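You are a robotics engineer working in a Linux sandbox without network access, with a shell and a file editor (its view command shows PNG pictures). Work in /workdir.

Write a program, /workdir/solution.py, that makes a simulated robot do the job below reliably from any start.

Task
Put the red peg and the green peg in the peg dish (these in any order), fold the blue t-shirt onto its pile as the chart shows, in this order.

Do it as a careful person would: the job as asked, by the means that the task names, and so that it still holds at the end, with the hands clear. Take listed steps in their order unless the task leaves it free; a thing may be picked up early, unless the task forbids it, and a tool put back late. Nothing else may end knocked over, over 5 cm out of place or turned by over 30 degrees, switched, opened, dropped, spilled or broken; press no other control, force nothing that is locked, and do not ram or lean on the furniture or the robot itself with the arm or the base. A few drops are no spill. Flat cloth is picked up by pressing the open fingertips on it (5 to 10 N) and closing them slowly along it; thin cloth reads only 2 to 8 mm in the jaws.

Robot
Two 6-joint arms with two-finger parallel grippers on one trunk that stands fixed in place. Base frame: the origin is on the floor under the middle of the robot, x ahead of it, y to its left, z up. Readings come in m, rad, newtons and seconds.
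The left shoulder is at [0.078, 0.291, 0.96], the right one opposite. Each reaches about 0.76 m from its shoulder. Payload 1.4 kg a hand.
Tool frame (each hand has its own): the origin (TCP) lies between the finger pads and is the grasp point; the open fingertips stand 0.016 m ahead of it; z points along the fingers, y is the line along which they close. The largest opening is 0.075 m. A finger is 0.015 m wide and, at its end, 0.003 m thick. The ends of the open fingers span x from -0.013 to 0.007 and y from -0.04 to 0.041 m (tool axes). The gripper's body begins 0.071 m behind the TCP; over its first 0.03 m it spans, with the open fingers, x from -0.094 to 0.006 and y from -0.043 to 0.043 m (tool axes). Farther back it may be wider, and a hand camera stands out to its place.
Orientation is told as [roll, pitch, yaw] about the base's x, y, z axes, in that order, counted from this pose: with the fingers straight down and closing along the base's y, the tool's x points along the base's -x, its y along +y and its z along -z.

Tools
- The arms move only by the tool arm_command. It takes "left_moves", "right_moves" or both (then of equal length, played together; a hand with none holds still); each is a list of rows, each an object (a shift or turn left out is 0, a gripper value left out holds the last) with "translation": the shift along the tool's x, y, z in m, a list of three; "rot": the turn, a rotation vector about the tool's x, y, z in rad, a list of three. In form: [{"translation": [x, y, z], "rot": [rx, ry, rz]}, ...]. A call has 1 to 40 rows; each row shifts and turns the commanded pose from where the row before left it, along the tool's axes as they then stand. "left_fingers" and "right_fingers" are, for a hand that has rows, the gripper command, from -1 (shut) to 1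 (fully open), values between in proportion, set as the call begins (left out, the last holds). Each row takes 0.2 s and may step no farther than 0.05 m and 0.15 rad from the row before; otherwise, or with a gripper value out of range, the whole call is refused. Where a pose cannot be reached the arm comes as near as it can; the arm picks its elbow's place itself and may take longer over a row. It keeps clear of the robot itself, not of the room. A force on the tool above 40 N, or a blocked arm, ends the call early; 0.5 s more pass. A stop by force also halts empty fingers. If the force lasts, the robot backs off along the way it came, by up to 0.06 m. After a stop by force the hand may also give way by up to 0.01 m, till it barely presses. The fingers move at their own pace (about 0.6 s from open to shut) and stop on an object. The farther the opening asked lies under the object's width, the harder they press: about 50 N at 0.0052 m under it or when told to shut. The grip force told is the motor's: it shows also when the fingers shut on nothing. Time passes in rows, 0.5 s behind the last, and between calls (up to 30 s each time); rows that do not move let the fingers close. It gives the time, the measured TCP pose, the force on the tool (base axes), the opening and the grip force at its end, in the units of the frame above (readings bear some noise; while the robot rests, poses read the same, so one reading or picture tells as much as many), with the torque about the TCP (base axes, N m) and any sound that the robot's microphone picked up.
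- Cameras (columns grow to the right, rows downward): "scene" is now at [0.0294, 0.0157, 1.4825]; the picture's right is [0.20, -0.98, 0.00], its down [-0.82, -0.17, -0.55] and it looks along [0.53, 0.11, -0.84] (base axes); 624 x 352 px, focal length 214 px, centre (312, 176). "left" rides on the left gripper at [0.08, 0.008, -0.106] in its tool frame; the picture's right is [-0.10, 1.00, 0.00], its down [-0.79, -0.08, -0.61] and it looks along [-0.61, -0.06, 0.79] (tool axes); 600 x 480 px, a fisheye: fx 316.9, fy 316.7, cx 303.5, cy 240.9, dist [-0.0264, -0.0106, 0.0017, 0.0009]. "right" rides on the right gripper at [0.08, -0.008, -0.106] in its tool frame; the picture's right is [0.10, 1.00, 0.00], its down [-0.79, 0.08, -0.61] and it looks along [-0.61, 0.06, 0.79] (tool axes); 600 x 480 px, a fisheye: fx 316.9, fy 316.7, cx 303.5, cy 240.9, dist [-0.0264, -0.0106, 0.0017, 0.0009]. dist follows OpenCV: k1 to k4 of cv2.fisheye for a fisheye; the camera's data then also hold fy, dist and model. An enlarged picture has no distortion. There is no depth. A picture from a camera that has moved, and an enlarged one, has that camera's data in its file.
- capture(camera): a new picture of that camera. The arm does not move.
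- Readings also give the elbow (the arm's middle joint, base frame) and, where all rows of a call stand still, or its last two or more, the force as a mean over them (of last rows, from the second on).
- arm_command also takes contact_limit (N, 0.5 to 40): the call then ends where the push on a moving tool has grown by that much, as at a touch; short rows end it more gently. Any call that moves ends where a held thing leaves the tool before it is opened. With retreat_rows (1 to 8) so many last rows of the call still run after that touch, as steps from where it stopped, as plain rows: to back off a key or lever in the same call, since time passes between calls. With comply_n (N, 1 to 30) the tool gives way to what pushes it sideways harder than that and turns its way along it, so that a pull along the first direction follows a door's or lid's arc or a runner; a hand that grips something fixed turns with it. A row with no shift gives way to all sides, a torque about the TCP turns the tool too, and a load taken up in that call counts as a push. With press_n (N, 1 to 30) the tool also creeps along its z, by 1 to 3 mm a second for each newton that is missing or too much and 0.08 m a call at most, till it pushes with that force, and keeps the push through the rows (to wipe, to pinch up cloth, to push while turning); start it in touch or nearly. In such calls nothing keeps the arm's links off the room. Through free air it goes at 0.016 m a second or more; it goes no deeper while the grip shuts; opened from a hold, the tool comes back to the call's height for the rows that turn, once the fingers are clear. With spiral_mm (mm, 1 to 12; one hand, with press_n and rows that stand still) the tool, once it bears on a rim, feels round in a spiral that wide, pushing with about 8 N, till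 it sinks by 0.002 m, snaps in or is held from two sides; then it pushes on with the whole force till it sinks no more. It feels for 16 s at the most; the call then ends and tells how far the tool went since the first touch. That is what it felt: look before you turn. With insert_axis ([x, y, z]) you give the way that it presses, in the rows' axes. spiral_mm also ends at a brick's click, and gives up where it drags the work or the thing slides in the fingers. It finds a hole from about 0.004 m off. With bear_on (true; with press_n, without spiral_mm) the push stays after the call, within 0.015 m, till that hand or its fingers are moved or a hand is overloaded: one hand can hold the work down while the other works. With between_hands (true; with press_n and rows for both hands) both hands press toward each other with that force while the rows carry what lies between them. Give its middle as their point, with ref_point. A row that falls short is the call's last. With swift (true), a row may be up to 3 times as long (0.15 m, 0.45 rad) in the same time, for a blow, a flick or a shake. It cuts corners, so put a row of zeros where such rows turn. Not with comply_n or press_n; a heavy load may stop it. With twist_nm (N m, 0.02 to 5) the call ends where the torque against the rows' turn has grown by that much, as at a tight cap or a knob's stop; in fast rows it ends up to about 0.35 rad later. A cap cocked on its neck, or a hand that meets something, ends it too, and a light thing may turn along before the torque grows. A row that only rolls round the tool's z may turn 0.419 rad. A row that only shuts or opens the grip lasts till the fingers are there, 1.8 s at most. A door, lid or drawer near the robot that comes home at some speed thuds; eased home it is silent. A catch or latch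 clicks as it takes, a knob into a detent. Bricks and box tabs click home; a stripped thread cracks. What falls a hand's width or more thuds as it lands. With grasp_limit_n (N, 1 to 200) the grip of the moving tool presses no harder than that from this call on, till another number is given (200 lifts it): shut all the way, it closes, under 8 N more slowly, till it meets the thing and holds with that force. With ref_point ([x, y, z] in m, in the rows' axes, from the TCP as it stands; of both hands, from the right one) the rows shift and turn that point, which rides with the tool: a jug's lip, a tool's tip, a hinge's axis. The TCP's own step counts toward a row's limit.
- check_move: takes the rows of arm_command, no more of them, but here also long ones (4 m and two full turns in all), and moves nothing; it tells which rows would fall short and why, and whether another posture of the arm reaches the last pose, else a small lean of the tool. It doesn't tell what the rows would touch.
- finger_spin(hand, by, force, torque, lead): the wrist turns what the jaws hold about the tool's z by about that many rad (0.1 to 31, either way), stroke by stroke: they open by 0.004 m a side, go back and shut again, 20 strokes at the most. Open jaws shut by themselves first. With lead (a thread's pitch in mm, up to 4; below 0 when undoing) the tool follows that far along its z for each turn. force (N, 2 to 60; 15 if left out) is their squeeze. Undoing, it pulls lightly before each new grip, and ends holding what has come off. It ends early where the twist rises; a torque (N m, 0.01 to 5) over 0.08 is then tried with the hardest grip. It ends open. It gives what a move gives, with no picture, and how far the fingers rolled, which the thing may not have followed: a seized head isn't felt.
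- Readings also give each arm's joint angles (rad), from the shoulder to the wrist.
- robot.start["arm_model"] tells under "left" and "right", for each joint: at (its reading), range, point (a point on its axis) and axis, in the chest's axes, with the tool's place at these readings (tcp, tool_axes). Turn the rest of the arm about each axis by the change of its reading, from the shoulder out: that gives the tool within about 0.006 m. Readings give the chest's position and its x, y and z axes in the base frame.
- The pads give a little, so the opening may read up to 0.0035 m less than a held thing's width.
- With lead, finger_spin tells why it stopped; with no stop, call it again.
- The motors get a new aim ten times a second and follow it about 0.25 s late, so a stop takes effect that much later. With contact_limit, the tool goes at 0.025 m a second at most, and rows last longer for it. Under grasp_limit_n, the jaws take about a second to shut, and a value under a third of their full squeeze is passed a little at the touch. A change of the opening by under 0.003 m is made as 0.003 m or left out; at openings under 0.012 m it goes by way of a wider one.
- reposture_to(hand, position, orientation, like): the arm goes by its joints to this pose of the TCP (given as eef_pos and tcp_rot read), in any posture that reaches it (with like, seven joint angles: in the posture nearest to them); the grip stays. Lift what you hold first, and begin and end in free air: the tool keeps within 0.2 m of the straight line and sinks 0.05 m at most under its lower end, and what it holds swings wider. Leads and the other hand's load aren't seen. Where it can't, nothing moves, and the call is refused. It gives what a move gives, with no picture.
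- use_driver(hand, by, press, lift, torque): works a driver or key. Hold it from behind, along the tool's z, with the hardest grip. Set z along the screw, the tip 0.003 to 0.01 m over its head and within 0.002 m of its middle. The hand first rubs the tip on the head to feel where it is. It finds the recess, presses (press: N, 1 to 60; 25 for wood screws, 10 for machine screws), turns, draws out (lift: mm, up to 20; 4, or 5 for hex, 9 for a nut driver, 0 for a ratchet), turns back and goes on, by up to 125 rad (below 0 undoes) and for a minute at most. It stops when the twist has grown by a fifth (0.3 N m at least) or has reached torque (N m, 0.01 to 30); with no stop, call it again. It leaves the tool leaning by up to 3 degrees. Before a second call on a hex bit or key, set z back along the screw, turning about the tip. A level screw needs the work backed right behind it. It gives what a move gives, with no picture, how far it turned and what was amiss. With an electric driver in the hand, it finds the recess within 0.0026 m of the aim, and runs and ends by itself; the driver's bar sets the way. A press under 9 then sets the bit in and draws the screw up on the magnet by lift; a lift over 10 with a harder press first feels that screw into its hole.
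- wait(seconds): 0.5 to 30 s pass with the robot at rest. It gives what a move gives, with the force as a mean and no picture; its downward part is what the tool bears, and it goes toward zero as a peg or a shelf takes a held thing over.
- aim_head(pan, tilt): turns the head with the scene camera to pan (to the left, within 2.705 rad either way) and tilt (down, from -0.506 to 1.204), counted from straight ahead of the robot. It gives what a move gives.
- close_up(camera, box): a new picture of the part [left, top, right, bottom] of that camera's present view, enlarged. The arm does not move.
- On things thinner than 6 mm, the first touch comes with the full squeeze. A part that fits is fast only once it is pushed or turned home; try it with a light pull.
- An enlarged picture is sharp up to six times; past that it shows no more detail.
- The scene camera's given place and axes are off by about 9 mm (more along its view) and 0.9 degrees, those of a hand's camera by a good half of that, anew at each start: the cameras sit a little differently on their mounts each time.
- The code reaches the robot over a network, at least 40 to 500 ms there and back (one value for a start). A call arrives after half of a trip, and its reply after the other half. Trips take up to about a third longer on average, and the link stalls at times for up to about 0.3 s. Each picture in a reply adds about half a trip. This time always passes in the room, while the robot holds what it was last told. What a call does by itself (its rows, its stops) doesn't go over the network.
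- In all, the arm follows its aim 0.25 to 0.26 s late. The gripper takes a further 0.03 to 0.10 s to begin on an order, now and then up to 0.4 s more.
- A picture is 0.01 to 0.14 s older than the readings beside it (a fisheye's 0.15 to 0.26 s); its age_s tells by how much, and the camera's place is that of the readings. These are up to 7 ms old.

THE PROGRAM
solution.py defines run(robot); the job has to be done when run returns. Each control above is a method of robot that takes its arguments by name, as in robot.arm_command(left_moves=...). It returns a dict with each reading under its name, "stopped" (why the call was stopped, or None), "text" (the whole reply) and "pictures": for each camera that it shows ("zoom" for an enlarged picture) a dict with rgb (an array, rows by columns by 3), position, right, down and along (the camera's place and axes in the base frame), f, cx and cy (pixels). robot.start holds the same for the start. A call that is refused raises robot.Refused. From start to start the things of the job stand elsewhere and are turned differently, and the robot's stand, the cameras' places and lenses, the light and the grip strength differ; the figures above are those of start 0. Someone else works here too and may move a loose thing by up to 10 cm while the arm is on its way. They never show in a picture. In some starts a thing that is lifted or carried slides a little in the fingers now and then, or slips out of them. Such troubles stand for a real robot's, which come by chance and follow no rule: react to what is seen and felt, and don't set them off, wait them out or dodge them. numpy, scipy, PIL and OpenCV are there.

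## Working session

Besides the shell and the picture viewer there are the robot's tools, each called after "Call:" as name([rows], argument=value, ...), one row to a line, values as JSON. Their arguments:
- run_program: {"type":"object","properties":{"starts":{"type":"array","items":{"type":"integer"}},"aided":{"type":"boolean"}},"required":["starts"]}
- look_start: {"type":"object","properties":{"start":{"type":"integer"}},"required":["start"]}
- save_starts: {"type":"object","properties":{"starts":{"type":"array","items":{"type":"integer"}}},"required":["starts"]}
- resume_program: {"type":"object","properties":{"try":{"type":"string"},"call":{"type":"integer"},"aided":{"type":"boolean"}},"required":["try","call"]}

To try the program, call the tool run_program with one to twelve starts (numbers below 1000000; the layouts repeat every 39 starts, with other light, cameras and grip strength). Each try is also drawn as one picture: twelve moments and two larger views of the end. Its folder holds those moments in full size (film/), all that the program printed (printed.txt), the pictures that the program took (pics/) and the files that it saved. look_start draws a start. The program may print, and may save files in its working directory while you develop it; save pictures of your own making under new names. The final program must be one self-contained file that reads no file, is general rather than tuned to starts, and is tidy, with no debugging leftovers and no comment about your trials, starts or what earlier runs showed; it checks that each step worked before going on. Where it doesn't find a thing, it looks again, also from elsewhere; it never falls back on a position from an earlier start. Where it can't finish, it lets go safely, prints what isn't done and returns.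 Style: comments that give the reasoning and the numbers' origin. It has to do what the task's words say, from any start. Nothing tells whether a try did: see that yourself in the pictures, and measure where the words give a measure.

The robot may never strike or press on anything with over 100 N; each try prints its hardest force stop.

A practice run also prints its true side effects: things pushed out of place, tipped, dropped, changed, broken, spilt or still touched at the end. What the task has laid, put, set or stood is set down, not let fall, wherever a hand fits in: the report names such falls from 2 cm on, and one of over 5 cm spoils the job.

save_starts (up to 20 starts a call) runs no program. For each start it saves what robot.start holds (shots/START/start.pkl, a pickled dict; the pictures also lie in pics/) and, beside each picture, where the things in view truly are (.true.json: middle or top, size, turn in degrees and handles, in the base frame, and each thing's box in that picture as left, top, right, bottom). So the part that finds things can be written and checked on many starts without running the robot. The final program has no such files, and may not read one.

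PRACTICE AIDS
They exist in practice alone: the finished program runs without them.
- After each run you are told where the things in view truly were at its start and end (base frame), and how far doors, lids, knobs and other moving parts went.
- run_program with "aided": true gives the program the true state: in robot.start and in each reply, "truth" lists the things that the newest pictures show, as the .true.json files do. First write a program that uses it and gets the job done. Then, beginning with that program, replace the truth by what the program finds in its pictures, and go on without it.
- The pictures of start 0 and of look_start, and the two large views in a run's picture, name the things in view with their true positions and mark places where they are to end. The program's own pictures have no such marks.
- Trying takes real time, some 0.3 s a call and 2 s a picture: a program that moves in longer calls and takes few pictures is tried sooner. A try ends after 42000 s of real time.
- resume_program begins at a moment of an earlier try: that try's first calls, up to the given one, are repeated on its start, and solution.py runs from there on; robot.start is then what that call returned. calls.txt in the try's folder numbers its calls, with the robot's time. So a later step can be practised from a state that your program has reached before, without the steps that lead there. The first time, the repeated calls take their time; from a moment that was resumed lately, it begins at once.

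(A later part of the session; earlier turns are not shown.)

```bash
cd /workdir && cat p/h_fold.py e.py
```

```text
# ---------------------------------------------------------------- spreading and folding the shirt
# The shirt is worked on lying sideways: "out" runs across it, away from the robot, "along" to the left.
HALF_BODY, SHIRT_LENGTH, HALF_SPAN = 0.155, 0.43, 0.225
FOLDED_WIDTH, FOLDED_LENGTH = 0.183, 0.222     # between the chart's size and that of the pile
HEM_HOLD, SLEEVE_HOLD = 0.127, 0.17            # how far from the middle line the fingertips hold a side


class Stage:
    """The place on the table where the shirt is spread: within both hands' reach, and clear of things."""

    def __init__(self, table):
        x, y, turn = (a.ravel() for a in np.meshgrid(
            np.arange(0.25, 0.6, 0.01), np.arange(-0.36, 0.36, 0.015), np.arange(-1.0, 0.55, 0.1)))
        middle, out = np.stack([x, y], -1)[:, None], heading(turn)[:, None]

        def spots(outs, alongs):
            outs, alongs = (a.reshape(-1, 1) for a in np.meshgrid(outs, alongs))
            return middle + outs * out + alongs * across(out)

        def excess(values):
            return np.maximum(values, 0).max(1)

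        covered = spots([-0.1, 0, 0.1, 0.2, 0.28], np.linspace(-0.23, 0.23, 5))
        cost = (3 * excess(0.025 - sample(distance_to(table.pile | table.chart), covered))
                + 3 * excess(0.01 - sample(table.depth, covered))
                + 2 * excess(0.02 - sample(distance_to(table.dish), covered))
                + 2 * excess(0.27 - spots([-0.11], [-0.18, 0.18])[..., 0]) + 0.02 * turn ** 2)
        for hand in BOTH:
            corners = np.hstack([spots([0.137], [0.197 * SIDE[hand]]), spots([0.18], [0.14 * SIDE[hand]])])
            beyond = excess(length(corners - WAIST[hand, :2]) - 0.48)
            cost += 6 * beyond ** 2
        best = np.argmin(cost)
        self.middle, self.out, self.along = middle[best, 0], out[best, 0], across(out[best, 0])
        note('stage', self.middle, turn[best], 'cost', cost[best])  #dev

    def at(self, out, along=0.0):
        return self.middle + out * self.out + along * self.along


def find_shirt(body, table, near):
    """An enlarged picture round a point, and the map of the shirt that lies there."""
    view = body.scene(near + np.array([[-0.22, -0.36], [0.3, 0.36], [-0.22, 0.36], [0.3, -0.36]]))
    found = parts(cloth_map(view, TABLE + 0.003) & ~grown(table.pile, 0.012), 0.004)
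    if not found:
        raise Slip('the shirt is not where it was laid')
    return view, min(found, key=lambda part: length(MAP_POINTS[part] - near).min())


def trail(body, table, stage, hand):
    """Hang the shirt from one hand and draw its lowest end out on the table. Returns its length."""
    side, start = SIDE[hand], body.pose(hand)[0]
    carry(body, {hand: [at_height(start, max(start[2], TABLE + 0.2)),
                        at_height(stage.at(0.04, -0.08 * side), TABLE + LONGEST + 0.03)]}, speed=0.45)
    hung = hanging_length(body, table, body.tip(hand))
    carry(body, {hand: [at_height(stage.at(0.04, -0.05 * side), TABLE + hung),
                        at_height(stage.at(0.0, 0.33 * side), TABLE + max(hung - 0.27, 0.1))]})
    return hung


def take_a_side(body, table, stage):
    """From any heap, get a hem corner into one hand and the sleeve of that side into the other.

    The lowest end of a hanging shirt is a corner, and the lowest end under a corner is the one
    across from it. Under that diagonal hangs the other sleeve, nearer to the hem corner's hand.
    Returns the hand that has the sleeve.
    """
    table.survey()
    cloth = find_shirt(body, table, MAP_POINTS[table.shirt].mean(0))[1]
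    border, centre = outline(grown(grown(cloth, -0.008), 0.008)), MAP_POINTS[cloth].mean(0)
    reach = length(border[:, None] - WAIST[:, :2])
    best = np.argmax(length(border - centre) - 2 * np.maximum(reach.min(1) - 0.53, 0)
                     - 2 * np.maximum(0.03 - sample(table.depth, border), 0))
    hand = int(np.argmin(reach[best]))
    pinch(body, cloth, {hand: (within(cloth, border[best]), bearing(border[best] - centre), np.pi / 2)})
    for last in (False, False, True):
        hung = trail(body, table, stage, hand)
        cloth = find_shirt(body, table, stage.middle)[1]
        tip = farthest(cloth, -SIDE[hand] * stage.along)
        pinch(body, cloth, {1 - hand: (within(cloth, tip), bearing(stage.out), 1.2)})
        if hung > 0.46 or last:
            break
        let_go(body, [hand])
        body.park([hand])
        hand = 1 - hand
    spread = hang_out(body, stage.at(0.2), stage.along, TABLE + 0.34, LONGEST)
    hung = hanging_length(body, table, (body.tip(LEFT) + body.tip(RIGHT)) / 2)
    stops = [holding(stage.at(out), stage.along, spread, TABLE + height)
             for out, height in ((0.18, hung), (-0.08, 0.08))]
    carry(body, {hand: [stop[hand] for stop in stops] for hand in BOTH})
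    tip = farthest(find_shirt(body, table, stage.middle)[1], stage.out)
    hand = int(np.argmax([length(body.tip(hand)[:2] - tip) for hand in BOTH]))
    carry(body, {hand: [at_height(stage.at(-0.05, 0.16 * SIDE[hand]), TABLE + 0.05)]})
    body.fingers([hand], PINCH_OPENING)
    body.park([hand])
    cloth = find_shirt(body, table, stage.middle)[1]
    tip = farthest(cloth & (length(MAP_POINTS - tip) < 0.13), unit(stage.out + 0.6 * SIDE[hand] * stage.along))
    pinch(body, cloth, {hand: (within(cloth, tip), bearing(stage.out), np.pi / 2)})
    return hand


def faces_robot(body):
    """Whether the head sees the print of the shirt that hangs between the hands."""
    view, shares = body.scene(), np.linspace(0, 1, 100)[:, None]
    line = body.tip(LEFT) + shares * (body.tip(RIGHT) - body.tip(LEFT))
    pixels = view.pixels(line - np.linspace(0.03, 0.27, 70)[:, None, None] * UP)
    columns, rows = np.moveaxis(np.clip(pixels, 0, np.array(view.blue.shape[::-1]) - 1).astype(int), -1, 0)
    printed = ndimage.binary_fill_holes(view.blue) & view.yellow
    note('print share', printed[rows, columns].mean())  #dev
    return printed[rows, columns].mean() > 0.003


def lay_out(body, stage, sleeve_hand, well_held):
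    """Lay the shirt down toward the robot, held by one side; the face to the robot goes down.

    If that is the print, and the hands have the side by its very corners, they also fold it
    back over the shirt. Returns whether they did.
    """
    spread = hang_out(body, stage.at(0.255), stage.along, TABLE + 0.43, 0.0 if well_held else 0.38)
    look(body, 'hung')  #dev
    folding = well_held and faces_robot(body)
    fold, tracks, spots = -FOLDED_WIDTH / 2, {}, {}
    for hand in BOTH:
        hold = SLEEVE_HOLD if hand == sleeve_hand else HEM_HOLD
        flap = hold + fold
        along = SIDE[hand] * spread / 2 - 0.025 * SIDE[sleeve_hand]
        # The hands run ahead of the cloth at first, so that its far tips are drawn out flat.
        way = [(0.255, 0.255 + hold), (0.23, 0.215 + hold), (-0.04, 0.07 + hold), (fold - 0.02, flap)]
        way.append((fold + 0.5 * flap, 0.75 * flap) if folding else (fold, 0.015))
        tracks[hand] = [at_height(stage.at(out, along), TABLE + TIP + height) for out, height in way]
        spots[hand] = stage.at(fold + flap - 0.005, along)
    carry(body, tracks, speed=0.3)
    if folding:
        put_down(body, spots)
    else:
        let_go(body, BOTH)
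    body.park()
    return folding


def side_of(cloth, outward, part=(0.15, 0.85)):
    """A point on the straight side of a map region that faces outward, and that side's own normal.

    part tells which share of the side is used, counted from its right end to its left.
    """
    border = outline(cloth)
    for _ in range(2):
        sideways, reach = border @ across(outward), border @ outward
        places = sideways.min() + np.ptp(sideways) * np.linspace(*part, 25)
        edge = np.array([reach[np.abs(sideways - place) < 2 * CELL].max() for place in places])
        slope, level = stats.siegelslopes(edge, places)
        point = places.mean() * across(outward) + (level + slope * places.mean() + CELL / 2) * outward
        outward = unit(outward - slope * across(outward))
    return point, outward


def far_corners(cloth, out, sleeve_hand):
    """Picks for the far hem corner and the top of the far sleeve, or None if they do not show."""
    up = SIDE[sleeve_hand] * across(out)
    hem = within(cloth, farthest(cloth, unit(out - 0.8 * up)))
    sleeve = within(cloth, farthest(cloth, unit(out + 0.4 * up)) - 0.03 * out + 0.02 * up, 0.012)
    note('corners apart', length(hem - sleeve), 'area', area(cloth))  #dev
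    if not (area(cloth) > 0.06 and 0.26 < length(hem - sleeve) < 0.42):
        return None
    return {1 - sleeve_hand: (hem, bearing(out), np.pi / 2), sleeve_hand: (sleeve, bearing(out), np.pi / 2)}


class Spread:
    """The shirt as it lies with its near side folded in, measured from that fold and the hem."""

    def __init__(self, cloth, stage, sleeve_hand):
        fold, near = side_of(cloth, -stage.out)
        self.cloth, self.out, self.sleeve_hand = cloth, -near, sleeve_hand
        self.up = SIDE[sleeve_hand] * across(self.out)
        hem, down = side_of(cloth, -self.up, (0.25, 0.6) if sleeve_hand == LEFT else (0.4, 0.75))
        self.origin = fold + ((hem - fold) @ self.up) * self.up
        out, up = ((MAP_POINTS[cloth] - self.origin) @ axis for axis in (self.out, self.up))
        widths = [out[np.abs(up - place) < CELL].max(initial=0) for place in (0.03, 0.2)]
        self.neat = (abs(up.max() - SHIRT_LENGTH) < 0.04 and out.max() - widths[1] > 0.03
                     and all(abs(width - HALF_BODY - FOLDED_WIDTH / 2) < 0.035 for width in widths))
        note('spread: area', area(cloth), 'length', up.max(), 'span', out.max(), 'widths', np.array(widths), 'neat', self.neat, 'hem skew', np.degrees(np.arcsin(down @ self.out)))  #dev


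def fold_far_side(body, shirt):
    tracks, spots = {}, {}
    for hand, point in pinch(body, shirt.cloth, far_corners(shirt.cloth, shirt.out, shirt.sleeve_hand)).items():
        flap = (point - shirt.origin) @ shirt.out - FOLDED_WIDTH
        fold = point + body.offsets[hand][-1] - flap * shirt.out
        tracks[hand] = [at_height(fold + flap * np.cos(angle) * shirt.out, TABLE + TIP + 0.75 * flap * np.sin(angle))
                        for angle in (0.7, 1.5, 2.3)]
        spots[hand] = fold - (flap - 0.015) * shirt.out
    carry(body, tracks, speed=0.15)
    put_down(body, spots)
    body.park()


def box_of(cloth, up):
    """Middle, direction, width and length of a folded shirt that lies roughly along a direction."""
    (left, to_left), (right, to_right) = side_of(cloth, across(up)), side_of(cloth, -across(up))
    aside = unit(to_left - to_right)
    up = -across(aside)
    low, high = side_of(cloth, -up, (0.25, 0.75))[0] @ up, farthest(cloth, up) @ up + 0.002
    note('box', (left - right) @ aside, high - low, 'taper', np.degrees(np.arcsin(to_left @ up + to_right @ up)), rectangle(cloth)[1])  #dev
    return (left + right) @ aside / 2 * aside + (low + high) / 2 * up, up, (left - right) @ aside, high - low


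def nearer_hand(*points):
    return int(np.argmin([max(length(point - WAIST[hand, :2]) - spare for point, spare in points) for hand in BOTH]))


def fold_hem_up(body, cloth, up):
    middle, up, _, long = box_of(cloth, up)
    hem, fold = middle - (long / 2 - HEM_INSET) * up, middle + (long / 2 - FOLDED_LENGTH) * up
    hand = nearer_hand((hem, 0.0), (2 * fold - hem, 0.07))
    point = pinch(body, cloth, {hand: (hem, bearing(up) + HEM_CLOSING, 0.3)}, HEM_OPENING)[hand]
    flap, start = (fold - point) @ up, point + body.offsets[hand][-1]
    way = ((0.15, 0.035), (0.5, 0.07), (1.0, 0.075), (1.5, 0.065), (1.85, 0.045))
    carry(body, {hand: [at_height(start + share * flap * up, TABLE + TIP + height) for share, height in way]}, speed=0.2)
    put_down(body, {hand: start + (2 * flap - 0.02) * up}, TABLE + 0.006, HEM_OPENING)
    body.park()


def find_print(view, z, region):
    """Where the sun of a face-up shirt is, and the direction from the waves under it to the collar."""
    yellow, blue, light = view.on_level(z, view.yellow, view.blue, view.light)
    suns = parts(grown(yellow & region & cloth_map(view, z), -0.006), 0.0004)
    if not suns:
        return None
    sun = MAP_POINTS[suns[0]].mean(0)
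    white = ~blue & ~yellow & (light > np.log(110)) & (np.abs(length(MAP_POINTS - sun) - 0.07) < 0.022)
    waves = MAP_POINTS[white & grown(cloth_map(view, z), -0.006)]
    return (sun, unit(sun - waves.mean(0))) if len(waves) > 30 else None


def put_on_pile(body, table, cloth, up):
    """Lift the folded shirt by its fold, and lay it on the pile the other way up."""
    middle, up, _, long = box_of(cloth, up)
    around = grown(table.pile, 0.04)
    sun, collar = find_print(body.scene(MAP_POINTS[around][::50]), PILE_TOP - 0.005, around)
    edge, end = middle - (long / 2 - EDGE_INSET) * up, sun - (long - 0.122 - EDGE_INSET) * collar
    hand = nearer_hand((edge, 0.0), (end, 0.0), (end + 0.23 * collar, 0.12))
    pinch(body, cloth, {hand: (edge, bearing(up) + EDGE_CLOSING, 0.2)}, EDGE_OPENING)
    # The lower half, with the collar, faces the way it is lifted from; that face has to end up on top.
    turn = wrap(bearing(collar) - bearing(-up))
    start, end = body.tip(hand)[:2], end + np.median(body.offsets[hand], 0)
    carry(body, {hand: [at_height(start + 0.1 * up, TABLE + 0.14), at_height(start + 0.17 * up, TABLE + 0.3)]}, speed=0.2)
    look(body, 'lifted')  #dev
    body.pinched[hand] = turned(body.pinched[hand], turn)
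    carry(body, {hand: [at_height(end + 0.22 * collar, PILE_TOP + 0.26)]}, speed=0.2)
    look(body, 'over')  #dev
    carry(body, {hand: [at_height(end + out * collar, PILE_TOP + TIP + height)
                        for out, height in ((0.2, 0.2), (0.1, 0.11), (0.02, 0.045))]}, speed=0.15)
    body.room.blocks.pop('pile')
    put_down(body, {hand: end}, PILE_TOP + 0.004, EDGE_OPENING)
    body.room.put('pile', table.pile, PILE_TOP + 0.02)
    body.park()


def fold_shirt(body, table):
    stage, sleeve_hand = Stage(table), None
    for _ in range(ROUNDS):
        try:
            picks = None
            if sleeve_hand is not None:
                cloth = find_shirt(body, table, stage.middle)[1]
                picks = far_corners(cloth, stage.out, sleeve_hand)
            if picks:
                pinch(body, cloth, picks)
            else:
                sleeve_hand = take_a_side(body, table, stage)
            if not lay_out(body, stage, sleeve_hand, bool(picks)):
                continue
            shirt = Spread(find_shirt(body, table, stage.middle)[1], stage, sleeve_hand)
            if shirt.neat or GO_ON:
                fold_far_side(body, shirt)
                fold_hem_up(body, find_shirt(body, table, stage.middle)[1], shirt.up)
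                put_on_pile(body, table, find_shirt(body, table, stage.middle)[1], shirt.up)
                body.scene(MAP_POINTS[grown(table.pile, 0.06)][::50])
                return
        except Slip as slip:
            note('SLIP', slip)  #dev
            held = [hand for hand in BOTH if 0.001 < body.opening(hand) < 0.03 and body.tip(hand)[2] > TABLE + 0.03]
            if held:
                carry(body, {hand: [at_height(stage.at(0.1, 0.08 * SIDE[hand]), max(body.tip(hand)[2], TABLE + 0.1)),
                                    at_height(stage.at(0.0, 0.15 * SIDE[hand]), TABLE + 0.06)] for hand in held})
            let_go(body, BOTH)
            body.park()
    raise Trouble('the shirt is not folded')
ROUNDS, GO_ON = 4, True
HEM_INSET, HEM_CLOSING, HEM_OPENING = 0.022, 0.0, 0.04
EDGE_INSET, EDGE_CLOSING, EDGE_OPENING = 0.015, 0.0, 0.04
def main(robot):
    body = Body(robot); table = Table(body)
    if "EMU" not in globals(): put_pegs(body, table); note('PEGS DONE')
    fold_shirt(body, table); note('ALL DONE')
```

```bash
cd /workdir && cat p/b_kin.py p/c_plan.py p/e_arms.py
```

```text
# ---------------------------------------------------------------- kinematics
# The lengths and ranges are those of robot.start["arm_model"], in closed form: a waist,
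# three parallel pitch joints, a sideways lean and a roll whose axis misses the TCP.
SIDE = np.array([1.0, -1.0])
WAIST = np.array([[0.06, 0.3, 0.96], [0.06, -0.3, 0.96]])
SHOULDER, UPPER_ARM, FOREARM, WRIST, ELBOW_ZERO = 0.02, 0.264, 0.2523, 0.0739, 0.2401
WRIST_TO_TCP = np.array([0.044, 0.0, 0.1664])
# The ranges less 0.06 rad for corrections; the elbow also stays 0.3 rad short of straight.
JOINT_MIN = np.array([-2.52, -1.47, ELBOW_ZERO + 0.3, -1.47, 0.1, -2.0])
JOINT_MAX = np.array([2.95, 2.0, 2.99, 1.47, 3.04, 2.0])
STIFFNESS = np.array([80.0, 80.0, 80.0, 10.0, 10.0, 10.0])    # N m/rad, torque over lag
DOWN = np.diag([-1.0, 1.0, -1.0])                              # tool axes at roll = pitch = yaw = 0
TIP = 0.016                                                    # fingertips ahead of the TCP
FULL_OPENING = 0.075
# Balls (x, y, z, radius in tool axes) that cover fingers, body, wrist and hand camera.
TOOL_BALLS = np.array(
    [[0, 0, 0, 0.014], [-0.008, 0, -0.025, 0.025], [-0.025, 0, -0.05, 0.035]]
    + [[x, y, -0.085, 0.022] for x in (-0.078, -0.044, -0.01) for y in (-0.028, 0.028)]
    + [[-0.044, 0, -0.125, 0.034], [-0.044, 0, -0.166, 0.038],
       [0.08, 0, -0.106, 0.018], [0.035, 0, -0.12, 0.018]])
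FOREARM_BALLS = np.linspace(0, 1, 5)[:, None]
RADII = np.r_[TOOL_BALLS[:, 3], np.full(len(FOREARM_BALLS), 0.04)]


def forward(hand, q):
    """TCP, tool axes and ball centres for joint angles; hand may be an array of hands."""
    side = SIDE[hand][..., None]
    waist, shoulder, elbow, pitch, lean, roll = np.moveaxis(q, -1, 0)[..., None]
    out = at_height(heading(-(side * waist)[..., 0]), 0.0)

    def link(angle):
        return np.sin(angle) * out + np.cos(angle) * UP

    pitch, lean, roll = shoulder + elbow + pitch, side * (lean - np.pi / 2), -side * roll
    first = WAIST[hand] + SHOULDER * out + UPPER_ARM * link(shoulder)
    forearm = FOREARM * link(shoulder + elbow - ELBOW_ZERO)
    ahead, aside, back = link(pitch), at_height(across(out), 0.0), link(pitch + np.pi / 2)
    z = np.cos(lean) * ahead + np.sin(lean) * aside
    y = np.cos(lean) * aside - np.sin(lean) * ahead
    axes = np.stack([np.cos(roll) * back + np.sin(roll) * y,
                     np.cos(roll) * y - np.sin(roll) * back, z], -1)
    tcp = first + forearm + WRIST * ahead + axes @ WRIST_TO_TCP
    balls = np.concatenate([tcp[..., None, :] + TOOL_BALLS[:, :3] @ np.swapaxes(axes, -1, -2),
                            first[..., None, :] + FOREARM_BALLS * forearm[..., None, :]], -2)
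    return tcp, axes, balls


def inverse(hand, tcp, axes):
    """Joint angles for tool poses; a pose beyond reach gives a straight elbow."""
    side, wrist = SIDE[hand], tcp - axes @ WRIST_TO_TCP - WAIST[hand]
    azimuth, x, z = bearing(wrist), axes[..., 0], axes[..., 2]
    out = at_height(heading(azimuth), 0.0)
    pitch = wrap(np.arctan2(np.sum(z * out, -1), z[..., 2]) - 2.0) + 2.0
    lean = np.arcsin(np.clip(np.sum(z * np.cross(UP, out), -1), -1, 1))
    back = np.cos(pitch)[..., None] * out - np.sin(pitch)[..., None] * UP
    roll = np.arctan2(np.sum(x * np.cross(z, back), -1), np.sum(x * back, -1))
    far = length(wrist[..., :2]) - SHOULDER - WRIST * np.sin(pitch)
    high = wrist[..., 2] - WRIST * np.cos(pitch)
    bend = np.arccos(np.clip((far ** 2 + high ** 2 - UPPER_ARM ** 2 - FOREARM ** 2)
                             / (2 * UPPER_ARM * FOREARM), -1, 1))
    shoulder = np.arctan2(far, high) - np.arctan2(FOREARM * np.sin(bend),
                                                  UPPER_ARM + FOREARM * np.cos(bend))
    elbow = bend + ELBOW_ZERO
    return np.stack([-side * azimuth, shoulder, elbow, pitch - shoulder - elbow,
                     np.pi / 2 + side * lean, -side * roll], -1)


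def tool_axes(yaw, tilt):
    """Fingers down, closing across the direction yaw, their tips tilted toward it."""
    yaw, tilt = np.broadcast_arrays(yaw, tilt)
    toward = at_height(heading(yaw), 0.0)
    y = np.cross(UP, toward)
    z = np.sin(tilt)[..., None] * toward - np.cos(tilt)[..., None] * UP
    return np.stack([np.cross(y, z), y, z], -1)


def pressing(hand, q, force):
    """The joint command that makes the soft arm at q push straight down with that force."""
    probes = forward(hand, q + 1e-4 * np.vstack([np.zeros(6), np.eye(6)]))[0][:, 2]
    return q - force * (probes[1:] - probes[0]) / 1e-4 / STIFFNESS


# ---------------------------------------------------------------- maps and motion planning
CELL = 0.002                                     # side of a map cell, m
MAP_ORIGIN, MAP_SHAPE = np.array([-0.1, -0.9]), (550, 900)     # rows along x, columns along y
MAP_POINTS = MAP_ORIGIN + CELL * np.stack(np.indices(MAP_SHAPE), -1)
# The trunk's shoulder plate, with the 0.017 m that the robot itself keeps from it.
PLATE = np.array([[-0.3, -0.427, 0.853], [0.174, 0.427, 0.912]])
MARGIN = 0.012                                   # covers the arms' lag and reading errors
BOTH = np.array([LEFT, RIGHT])


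def sample(field, xy):
    cells = np.moveaxis((np.asarray(xy)[..., :2] - MAP_ORIGIN) / CELL, -1, 0)
    flat = ndimage.map_coordinates(field, cells.reshape(2, -1), float, order=1, mode='nearest')
    return flat.reshape(cells.shape[1:])


def distance_to(mask):
    """Distance of each map cell from a region, below zero inside it."""
    outside, inside = (cv2.distanceTransform(m.astype(np.uint8), cv2.DIST_L2, 5)
                       for m in (mask == 0, mask != 0))
    return np.clip((outside - inside) * CELL, -1, 1)


def box_distance(excess):
    return length(np.maximum(excess, 0)) + np.minimum(excess.max(-1), 0)


class Room:
    """What the arms keep clear of: table, trunk, and named blocks that stand on the table."""

    def __init__(self):
        self.blocks = {}

    def put(self, name, mask, top):
        self.blocks[name] = (distance_to(mask), top)

    def clearance(self, balls):
        """Free space round each ball; the two finger balls may touch the table."""
        free = box_distance(np.abs(balls - PLATE.mean(0)) - np.ptp(PLATE, axis=0) / 2)
        free[..., 2:] = np.minimum(free[..., 2:], balls[..., 2:, 2] - TABLE)
        for field, top in self.blocks.values():
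            excess = np.stack([sample(field, balls), balls[..., 2] - top], -1)
            free = np.minimum(free, box_distance(excess))
        return free - RADII


def arm_gaps(a, b):
    """Free space between each ball of one arm and each of the other."""
    square = (np.sum(a * a, -1)[..., :, None] + np.sum(b * b, -1)[..., None, :]
              - 2 * a @ np.swapaxes(b, -1, -2))
    return np.sqrt(np.maximum(square, 0)) - RADII[:, None] - RADII


def refine(room, path, fixed, points, axes, pull, twist):
    """Bend a joint path (steps, hands, joints) toward wanted TCPs and axes (Gauss-Newton).

    pull and twist weigh the points and axes; what is marked fixed stays. The weights put
    joint ranges and clearance first, then the points, the axes and smoothness. Returns the
    path and its worst fault in metres: a point missed, or a ball far inside the margin.
    """
    steps = len(path)
    loose = np.repeat(~fixed.ravel(), 6)
    change = np.diff(np.eye(steps), axis=0)
    smooth = np.kron(0.03 ** 2 * change.T @ change, np.diag([1, 1, 1, 0.4, 0.4, 0.3] * 2))
    probes = 1e-4 * np.vstack([np.zeros(12), np.eye(12)]).reshape(13, 1, 2, 6)

    def errors(q):
        tcp, now, balls = forward(BOTH, q)
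        gaps = arm_gaps(balls[..., 0, :, :], balls[..., 1, :, :])
        free = np.minimum(room.clearance(balls), np.stack([gaps.min(-1), gaps.min(-2)], -2))
        turn = (now - axes) * twist[..., None, None]
        return np.concatenate([pull[..., None] * (tcp - points), 2 * np.minimum(free - MARGIN, 0),
                               turn[..., 1], turn[..., 2],
                               2 * (q - np.clip(q, JOINT_MIN, JOINT_MAX))], -1)

    def cost(q):
        return np.sum(errors(q) ** 2) + q.ravel() @ smooth @ q.ravel()

    worst, damping = cost(path), 1e-3
    for _ in range(30):
        error = errors(path + probes).reshape(13, steps, -1)
        slope = np.moveaxis(error[1:] - error[0], 0, 1) / 1e-4
        normal = smooth.copy()
        for k, block in enumerate(slope @ np.swapaxes(slope, 1, 2)):
            normal[12 * k:12 * k + 12, 12 * k:12 * k + 12] += block
        descent = -(slope @ error[0][..., None]).ravel() - smooth @ path.ravel()
        normal, before = normal[np.ix_(loose, loose)], worst
        for _ in range(7):
            trial = path.copy()
            trial.reshape(-1)[loose] += np.linalg.solve(normal + damping * np.eye(len(normal)),
                                                        descent[loose])
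            if (value := cost(trial)) < worst:
                path, worst, damping = trial, value, damping / 4
                break
            damping = damping * 6 + 1e-5
        if before - worst < 0.003 * before:
            break
    path = np.where(fixed[..., None], path, np.clip(path, JOINT_MIN - 0.02, JOINT_MAX + 0.02))
    error = errors(path)
    fault = np.maximum(length(error[..., :3]) * (pull >= 1),
                       -error[..., 3:3 + len(RADII)].min(-1) / 2)
    return path, np.max(fault * ~fixed)


def plan_transit(room, start, goals, height=TABLE + 0.13):
    """A path to joint goals {hand: q} that climbs steeply and crosses above the heap."""
    end = np.array([goals.get(hand, start[hand]) for hand in BOTH])
    share = 0.5 - 0.5 * np.cos(np.linspace(0, np.pi, 14))
    path = start + share[:, None, None] * (end - start)
    points, axes, _ = forward(BOTH, path)
    ramps = [points[k, :, 2] + 3 * length((points - points[k])[..., :2]) for k in (0, -1)]
    points[..., 2] = np.maximum(points[..., 2], np.minimum(height, np.minimum(*ramps)))
    fixed = np.tile([hand not in goals for hand in BOTH], (len(path), 1))
    fixed[[0, -1]] = True
    weights = np.ones(fixed.shape)
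    return refine(room, path, fixed, points, axes, 0.2 * weights, 0.01 * weights)


def plan_carry(room, start, tracks, turns=None, twist=0.012):
    """A path on which TCPs follow {hand: points} and keep their axes, or take on {hand: axes}."""
    steps = 1 + len(next(iter(tracks.values())))
    path = np.tile(start, (steps, 1, 1))
    points, axes, _ = forward(BOTH, path)
    fixed = np.ones((steps, 2), bool)
    for hand, track in tracks.items():
        points[1:, hand], fixed[1:, hand] = track, False
    for hand, end in (turns or {}).items():
        turn = Rotation.from_matrix(end @ axes[0, hand].T).as_rotvec()
        axes[:, hand] = Rotation.from_rotvec(np.linspace(0 * turn, turn, steps)).as_matrix() @ axes[0, hand]
    weights = np.ones(fixed.shape)
    return refine(room, path, fixed, points, axes, weights, twist * weights)


def grips(room, hand, point, closing, slack, max_tilt):
    """Poses with both fingertips level at a point, best first: their costs and joints.

    closing is the wanted direction of the jaws' travel, and slack how far it may be off.
    """
    off, flip, tilt = (a.ravel() for a in np.meshgrid(
        np.linspace(-1, 1, 15), (-0.5 * np.pi, 0.5 * np.pi), np.linspace(-1, 1, 13) * max_tilt))
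    axes = tool_axes(closing + off * slack + flip, tilt)
    tcp = point - TIP * axes[..., 2] + 0.007 * np.abs(np.sin(tilt))[:, None] * UP
    q = inverse(hand, np.stack([tcp, tcp + 0.04 * UP]), axes)
    spare = np.minimum(q - JOINT_MIN, JOINT_MAX - q).min((0, 2))
    free = room.clearance(forward(hand, q[0])[2]).min(-1)
    cost = (0.5 * off ** 2 + 4 * tilt ** 2 + 0.05 * q[0, :, 5] ** 2
            + 2 * np.maximum(0.15 - spare, 0) + 30 * np.maximum(2 * MARGIN - free, 0))
    order = [k for k in np.argsort(cost) if spare[k] > 0 and free[k] > MARGIN / 2]
    return cost[order], q[0, order]


def best_pair(left, right):
    """The cheapest two grips, one of each hand, that keep the arms apart: cost and joints."""
    if not (len(left[0]) and len(right[0])):
        return np.inf, None
    (cost_l, q_l), (cost_r, q_r) = ([a[::len(a) // 50 + 1] for a in g] for g in (left, right))
    gap = arm_gaps(forward(LEFT, q_l)[2][:, None], forward(RIGHT, q_r)[2]).min((-1, -2))
    cost = np.where(gap > MARGIN, cost_l[:, None] + cost_r + 20 * np.maximum(0.04 - gap, 0), np.inf)
    i, j = np.unravel_index(np.argmin(cost), cost.shape)
    return cost[i, j], {LEFT: q_l[i], RIGHT: q_r[j]}


# ---------------------------------------------------------------- the robot
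# Each joint trails its command by LAG_BIAS +- LAG_FRICTION (rad), by the way it last turned.
LAG_BIAS = np.array([0.0, 0.003, -0.005, 0.004, -0.001, 0.0])
LAG_FRICTION = np.array([0.004, 0.012, 0.011, 0.008, 0.006, 0.006])
PARK = np.array([inverse(hand, np.array([0.16, 0.47 * SIDE[hand], 1.04]),
                         tool_axes(1.05 * SIDE[hand], 0.2)) for hand in BOTH])


class Body:
    """Arms and cameras: plays joint paths as rows, and takes pictures."""

    def __init__(self, robot):
        self.robot, self.reading, self.room = robot, robot.start, Room()
        self.aim = self.joints()              # what the arms were last told
        self.mounts = ([], [])                # measured errors of the hand cameras' places
        self.offsets = ([np.zeros(2)], [np.zeros(2)])   # where a hand found things, less where the head did
        self.pinched = [DOWN, DOWN]           # tool axes in which the held cloth lies untwisted
        for hand in BOTH:
            self._correct_mount(hand, View(robot.start['pictures'][HANDS[hand]]))

    def pose(self, hand):
        turn = Rotation.from_euler('xyz', self.reading[HANDS[hand] + '_tcp_rot'])
        return np.array(self.reading[HANDS[hand] + '_eef_pos']), turn.as_matrix() @ DOWN

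    def joints(self):
        return np.array([inverse(hand, *self.pose(hand)) for hand in BOTH])

    def tip(self, hand):
        tcp, axes = self.pose(hand)
        return tcp + TIP * axes[:, 2]

    def opening(self, hand):
        return self.reading[HANDS[hand] + '_gripper_width']

    def force(self, hand):
        return np.array(self.reading[HANDS[hand] + '_contact_force'])

    def _send(self, path, hands, opening, **options):
        call = {}
        for hand in hands:
            tcp, axes, _ = forward(hand, np.vstack([self.aim[hand], path[:, hand]]))
            back = np.swapaxes(axes[:-1], 1, 2)
            shifts = (back @ np.diff(tcp, axis=0)[..., None])[..., 0]
            turns = Rotation.from_matrix(back @ axes[1:]).as_rotvec()
            call[HANDS[hand] + '_moves'] = [{'translation': shift, 'rot': turn} for shift, turn
                                            in zip(shifts.tolist(), turns.tolist())]
            if opening is not None:
                call[HANDS[hand] + '_fingers'] = float(2 * opening / FULL_OPENING - 1)
        self.reading = self.robot.arm_command(**call, **options)
        # After a stop the robot counts on from where the arms are.
        done = not self.reading['stopped']
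        self.aim[hands] = (path[-1] if done else self.joints())[hands]
        for hand in [hand for hand in hands if f'{HANDS[hand]} hand out of reach' in self.reading['text']]:
            self._settle(hand)
            done = False
        return done

    def _settle(self, hand):
        """Make the present pose the commanded one, which is unknown after rows that fell short."""
        self.aim[hand], name = self.joints()[hand], HANDS[hand]
        with contextlib.suppress(self.robot.Refused):
            self.reading = self.robot.reposture_to(hand=name, position=self.reading[name + '_eef_pos'],
                                                   orientation=self.reading[name + '_tcp_rot'])

    def play(self, path, hands, speed=0.24, opening=None, **options):
        """Follow a joint path from where the arms are, at one speed or one for each of its legs.

        False if a stop ended it.
        """
        hands, path = list(hands), np.array(path)
        path[1:] += LAG_BIAS + LAG_FRICTION * np.tanh(np.diff(path, axis=0) / 0.008)
        path[0] = self.aim
        knots = np.arange(len(path))
        fine = np.linspace(0, knots[-1], 8 * knots[-1] + 1)

        def along(where):
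            return np.apply_along_axis(lambda q: np.interp(where, knots, q), 0, path)

        tcp, axes, _ = forward(np.array(hands), along(fine)[:, hands])
        # A row lasts 0.2 s, and may shift 0.05 m and turn 0.15 rad, or three times that if swift.
        swift = np.max(speed) > 0.245
        shift = length(np.diff(tcp, axis=0)) / (0.2 * np.repeat(speed * np.ones(knots[-1]), 8)[:, None])
        turn = length(np.diff(axes, axis=0).reshape(len(fine) - 1, -1, 9)) / np.sqrt(2)
        rows = np.r_[0, np.cumsum(np.maximum(shift, turn / (0.3 if swift else 0.14)).max(1) + 1e-6)]
        path = along(np.interp(np.linspace(0, rows[-1], int(rows[-1]) + 2)[1:], rows, fine))
        if swift:
            options['swift'] = True
        return all(self._send(path[k:k + 40], hands, opening, **options)
                   for k in range(0, len(path), 40))

    def fingers(self, hands, opening, **options):
        self._send(self.aim[None], list(hands), opening, **options)

    def lead(self, tracks, twist=0.1, turns=None, **options):
        """Lead the TCPs through {hand: points}; twist tells how firmly they keep their axes."""
        path, fault = plan_carry(self.room, self.joints(), tracks, turns, twist)
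        note('lead fault', fault)  #dev
        return self.play(path, tracks, **options)

    def press(self, targets, force, opening=None):
        """Bring the TCPs down to {hand: point} and push on what is there with about that force.

        The soft arm is commanded past the point; where the surface proves to be lower than
        reckoned, the force falls short and the push is renewed from where the hand has got to.
        """
        tracks = {hand: point + np.outer([0.025, 0.012, 0], UP) for hand, point in targets.items()}
        path, fault = plan_carry(self.room, self.joints(), tracks, twist=0.1)
        note('press fault', fault)  #dev
        hands, speed = list(targets), [0.2, 0.1, 0.04, 0.05]        # a faster touch is a knock
        for _ in range(3):
            pushed = [pressing(hand, path[-1, hand], force) for hand in BOTH]
            self.play([*path, pushed], hands, speed, opening)
            hands = [hand for hand in hands if not 0.75 * force < self.force(hand)[2] < force + 6]
            if not hands:
                break
            path, speed = self.joints()[None], 0.05

    def transit(self, goals, speed=0.45, **options):
        """Go to joint goals {hand: q} through free air."""
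        path, fault = plan_transit(self.room, self.joints(), goals)
        note('transit fault', fault)  #dev
        if fault > 2 * MARGIN:
            raise Trouble('no free way for the arms')
        return self.play(path, goals, speed, **options)

    def park(self, hands=BOTH, **options):
        """Take the hands out of the scene camera's view."""
        away = {hand: PARK[hand] for hand in hands if np.abs(self.aim[hand] - PARK[hand]).max() > 0.1}
        if away:
            self.transit(away, **options)

    def scene(self, region=None):
        """A picture from the head, enlarged to some points on the table if they are given."""
        if region is None:
            self.wide = View(self.robot.capture(camera='scene')['pictures']['scene'])
            return self.wide
        pixels, size = self.wide.pixels(at_height(region, TABLE)), self.wide.rgb.shape[1::-1]
        box = np.clip([pixels.min(0), pixels.max(0)], 0, size).astype(int)
        return View(self.robot.close_up(camera='scene', box=box.ravel().tolist())['pictures']['zoom'])

    def hand_view(self, hand):
        """A picture from a hand, in which places compare well with that hand's readings."""
        picture = self.robot.capture(camera=HANDS[hand])['pictures'][HANDS[hand]]
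        return self._correct_mount(hand, View(picture))

    def _correct_mount(self, hand, view):
        """Shift the camera so that it sees the two fingertips where they are."""
        tcp, axes = self.pose(hand)
        dark = (view.light < np.log(75)) & ~view.blue
        labels = cv2.connectedComponents(cv2.medianBlur(dark.astype(np.uint8), 5))[1]
        column, row = view.pixels(tcp - 0.08 * axes[:, 2]).astype(int)
        gripper = dark & (labels == np.bincount(labels[row - 30:row, column - 40:column + 40].ravel(),
                                                dark[row - 30:row, column - 40:column + 40].ravel()).argmax())
        view.hidden = cv2.dilate((gripper | (view.light < np.log(16))).astype(np.uint8), np.ones((9, 9))) > 0
        half = self.opening(hand) / 2 + 0.0015
        tips = tcp + np.array([[0.005, -half, TIP], [0.005, half, TIP]]) @ axes.T
        expected, seen = view.pixels(tips), []
        for column, row in expected.astype(int):
            rows, columns = np.nonzero(gripper[row - 45:row + 40, column - 35:column + 35])
            if len(rows) and 0 < rows.min() and np.count_nonzero(rows < rows.min() + 8) < 90:
                seen.append([column - 35 + columns[rows < rows.min() + 3].mean(), row - 45 + rows.min()])
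        if half > 0.018 and len(seen) == 2 and length(np.diff(seen - expected, axis=0)[0]) < 16:
            rays = view.rays(seen)
            off_ray = np.eye(3) - rays[:, :, None] * rays[:, None, :]
            self.mounts[hand].append(axes.T @ np.linalg.solve(
                off_ray.sum(0) + 0.02 * np.eye(3), np.einsum('kij,kj', off_ray, tips - view.position)))
            note('mount', hand, self.mounts[hand][-1] * 1000)  #dev
        if self.mounts[hand]:
            view.position += axes @ np.median(self.mounts[hand], 0)
        return view


def shifted(hand, q, by):
    """The joints for the pose of q moved by a vector."""
    tcp, axes, _ = forward(hand, q)
    return inverse(hand, tcp + by, axes)
```

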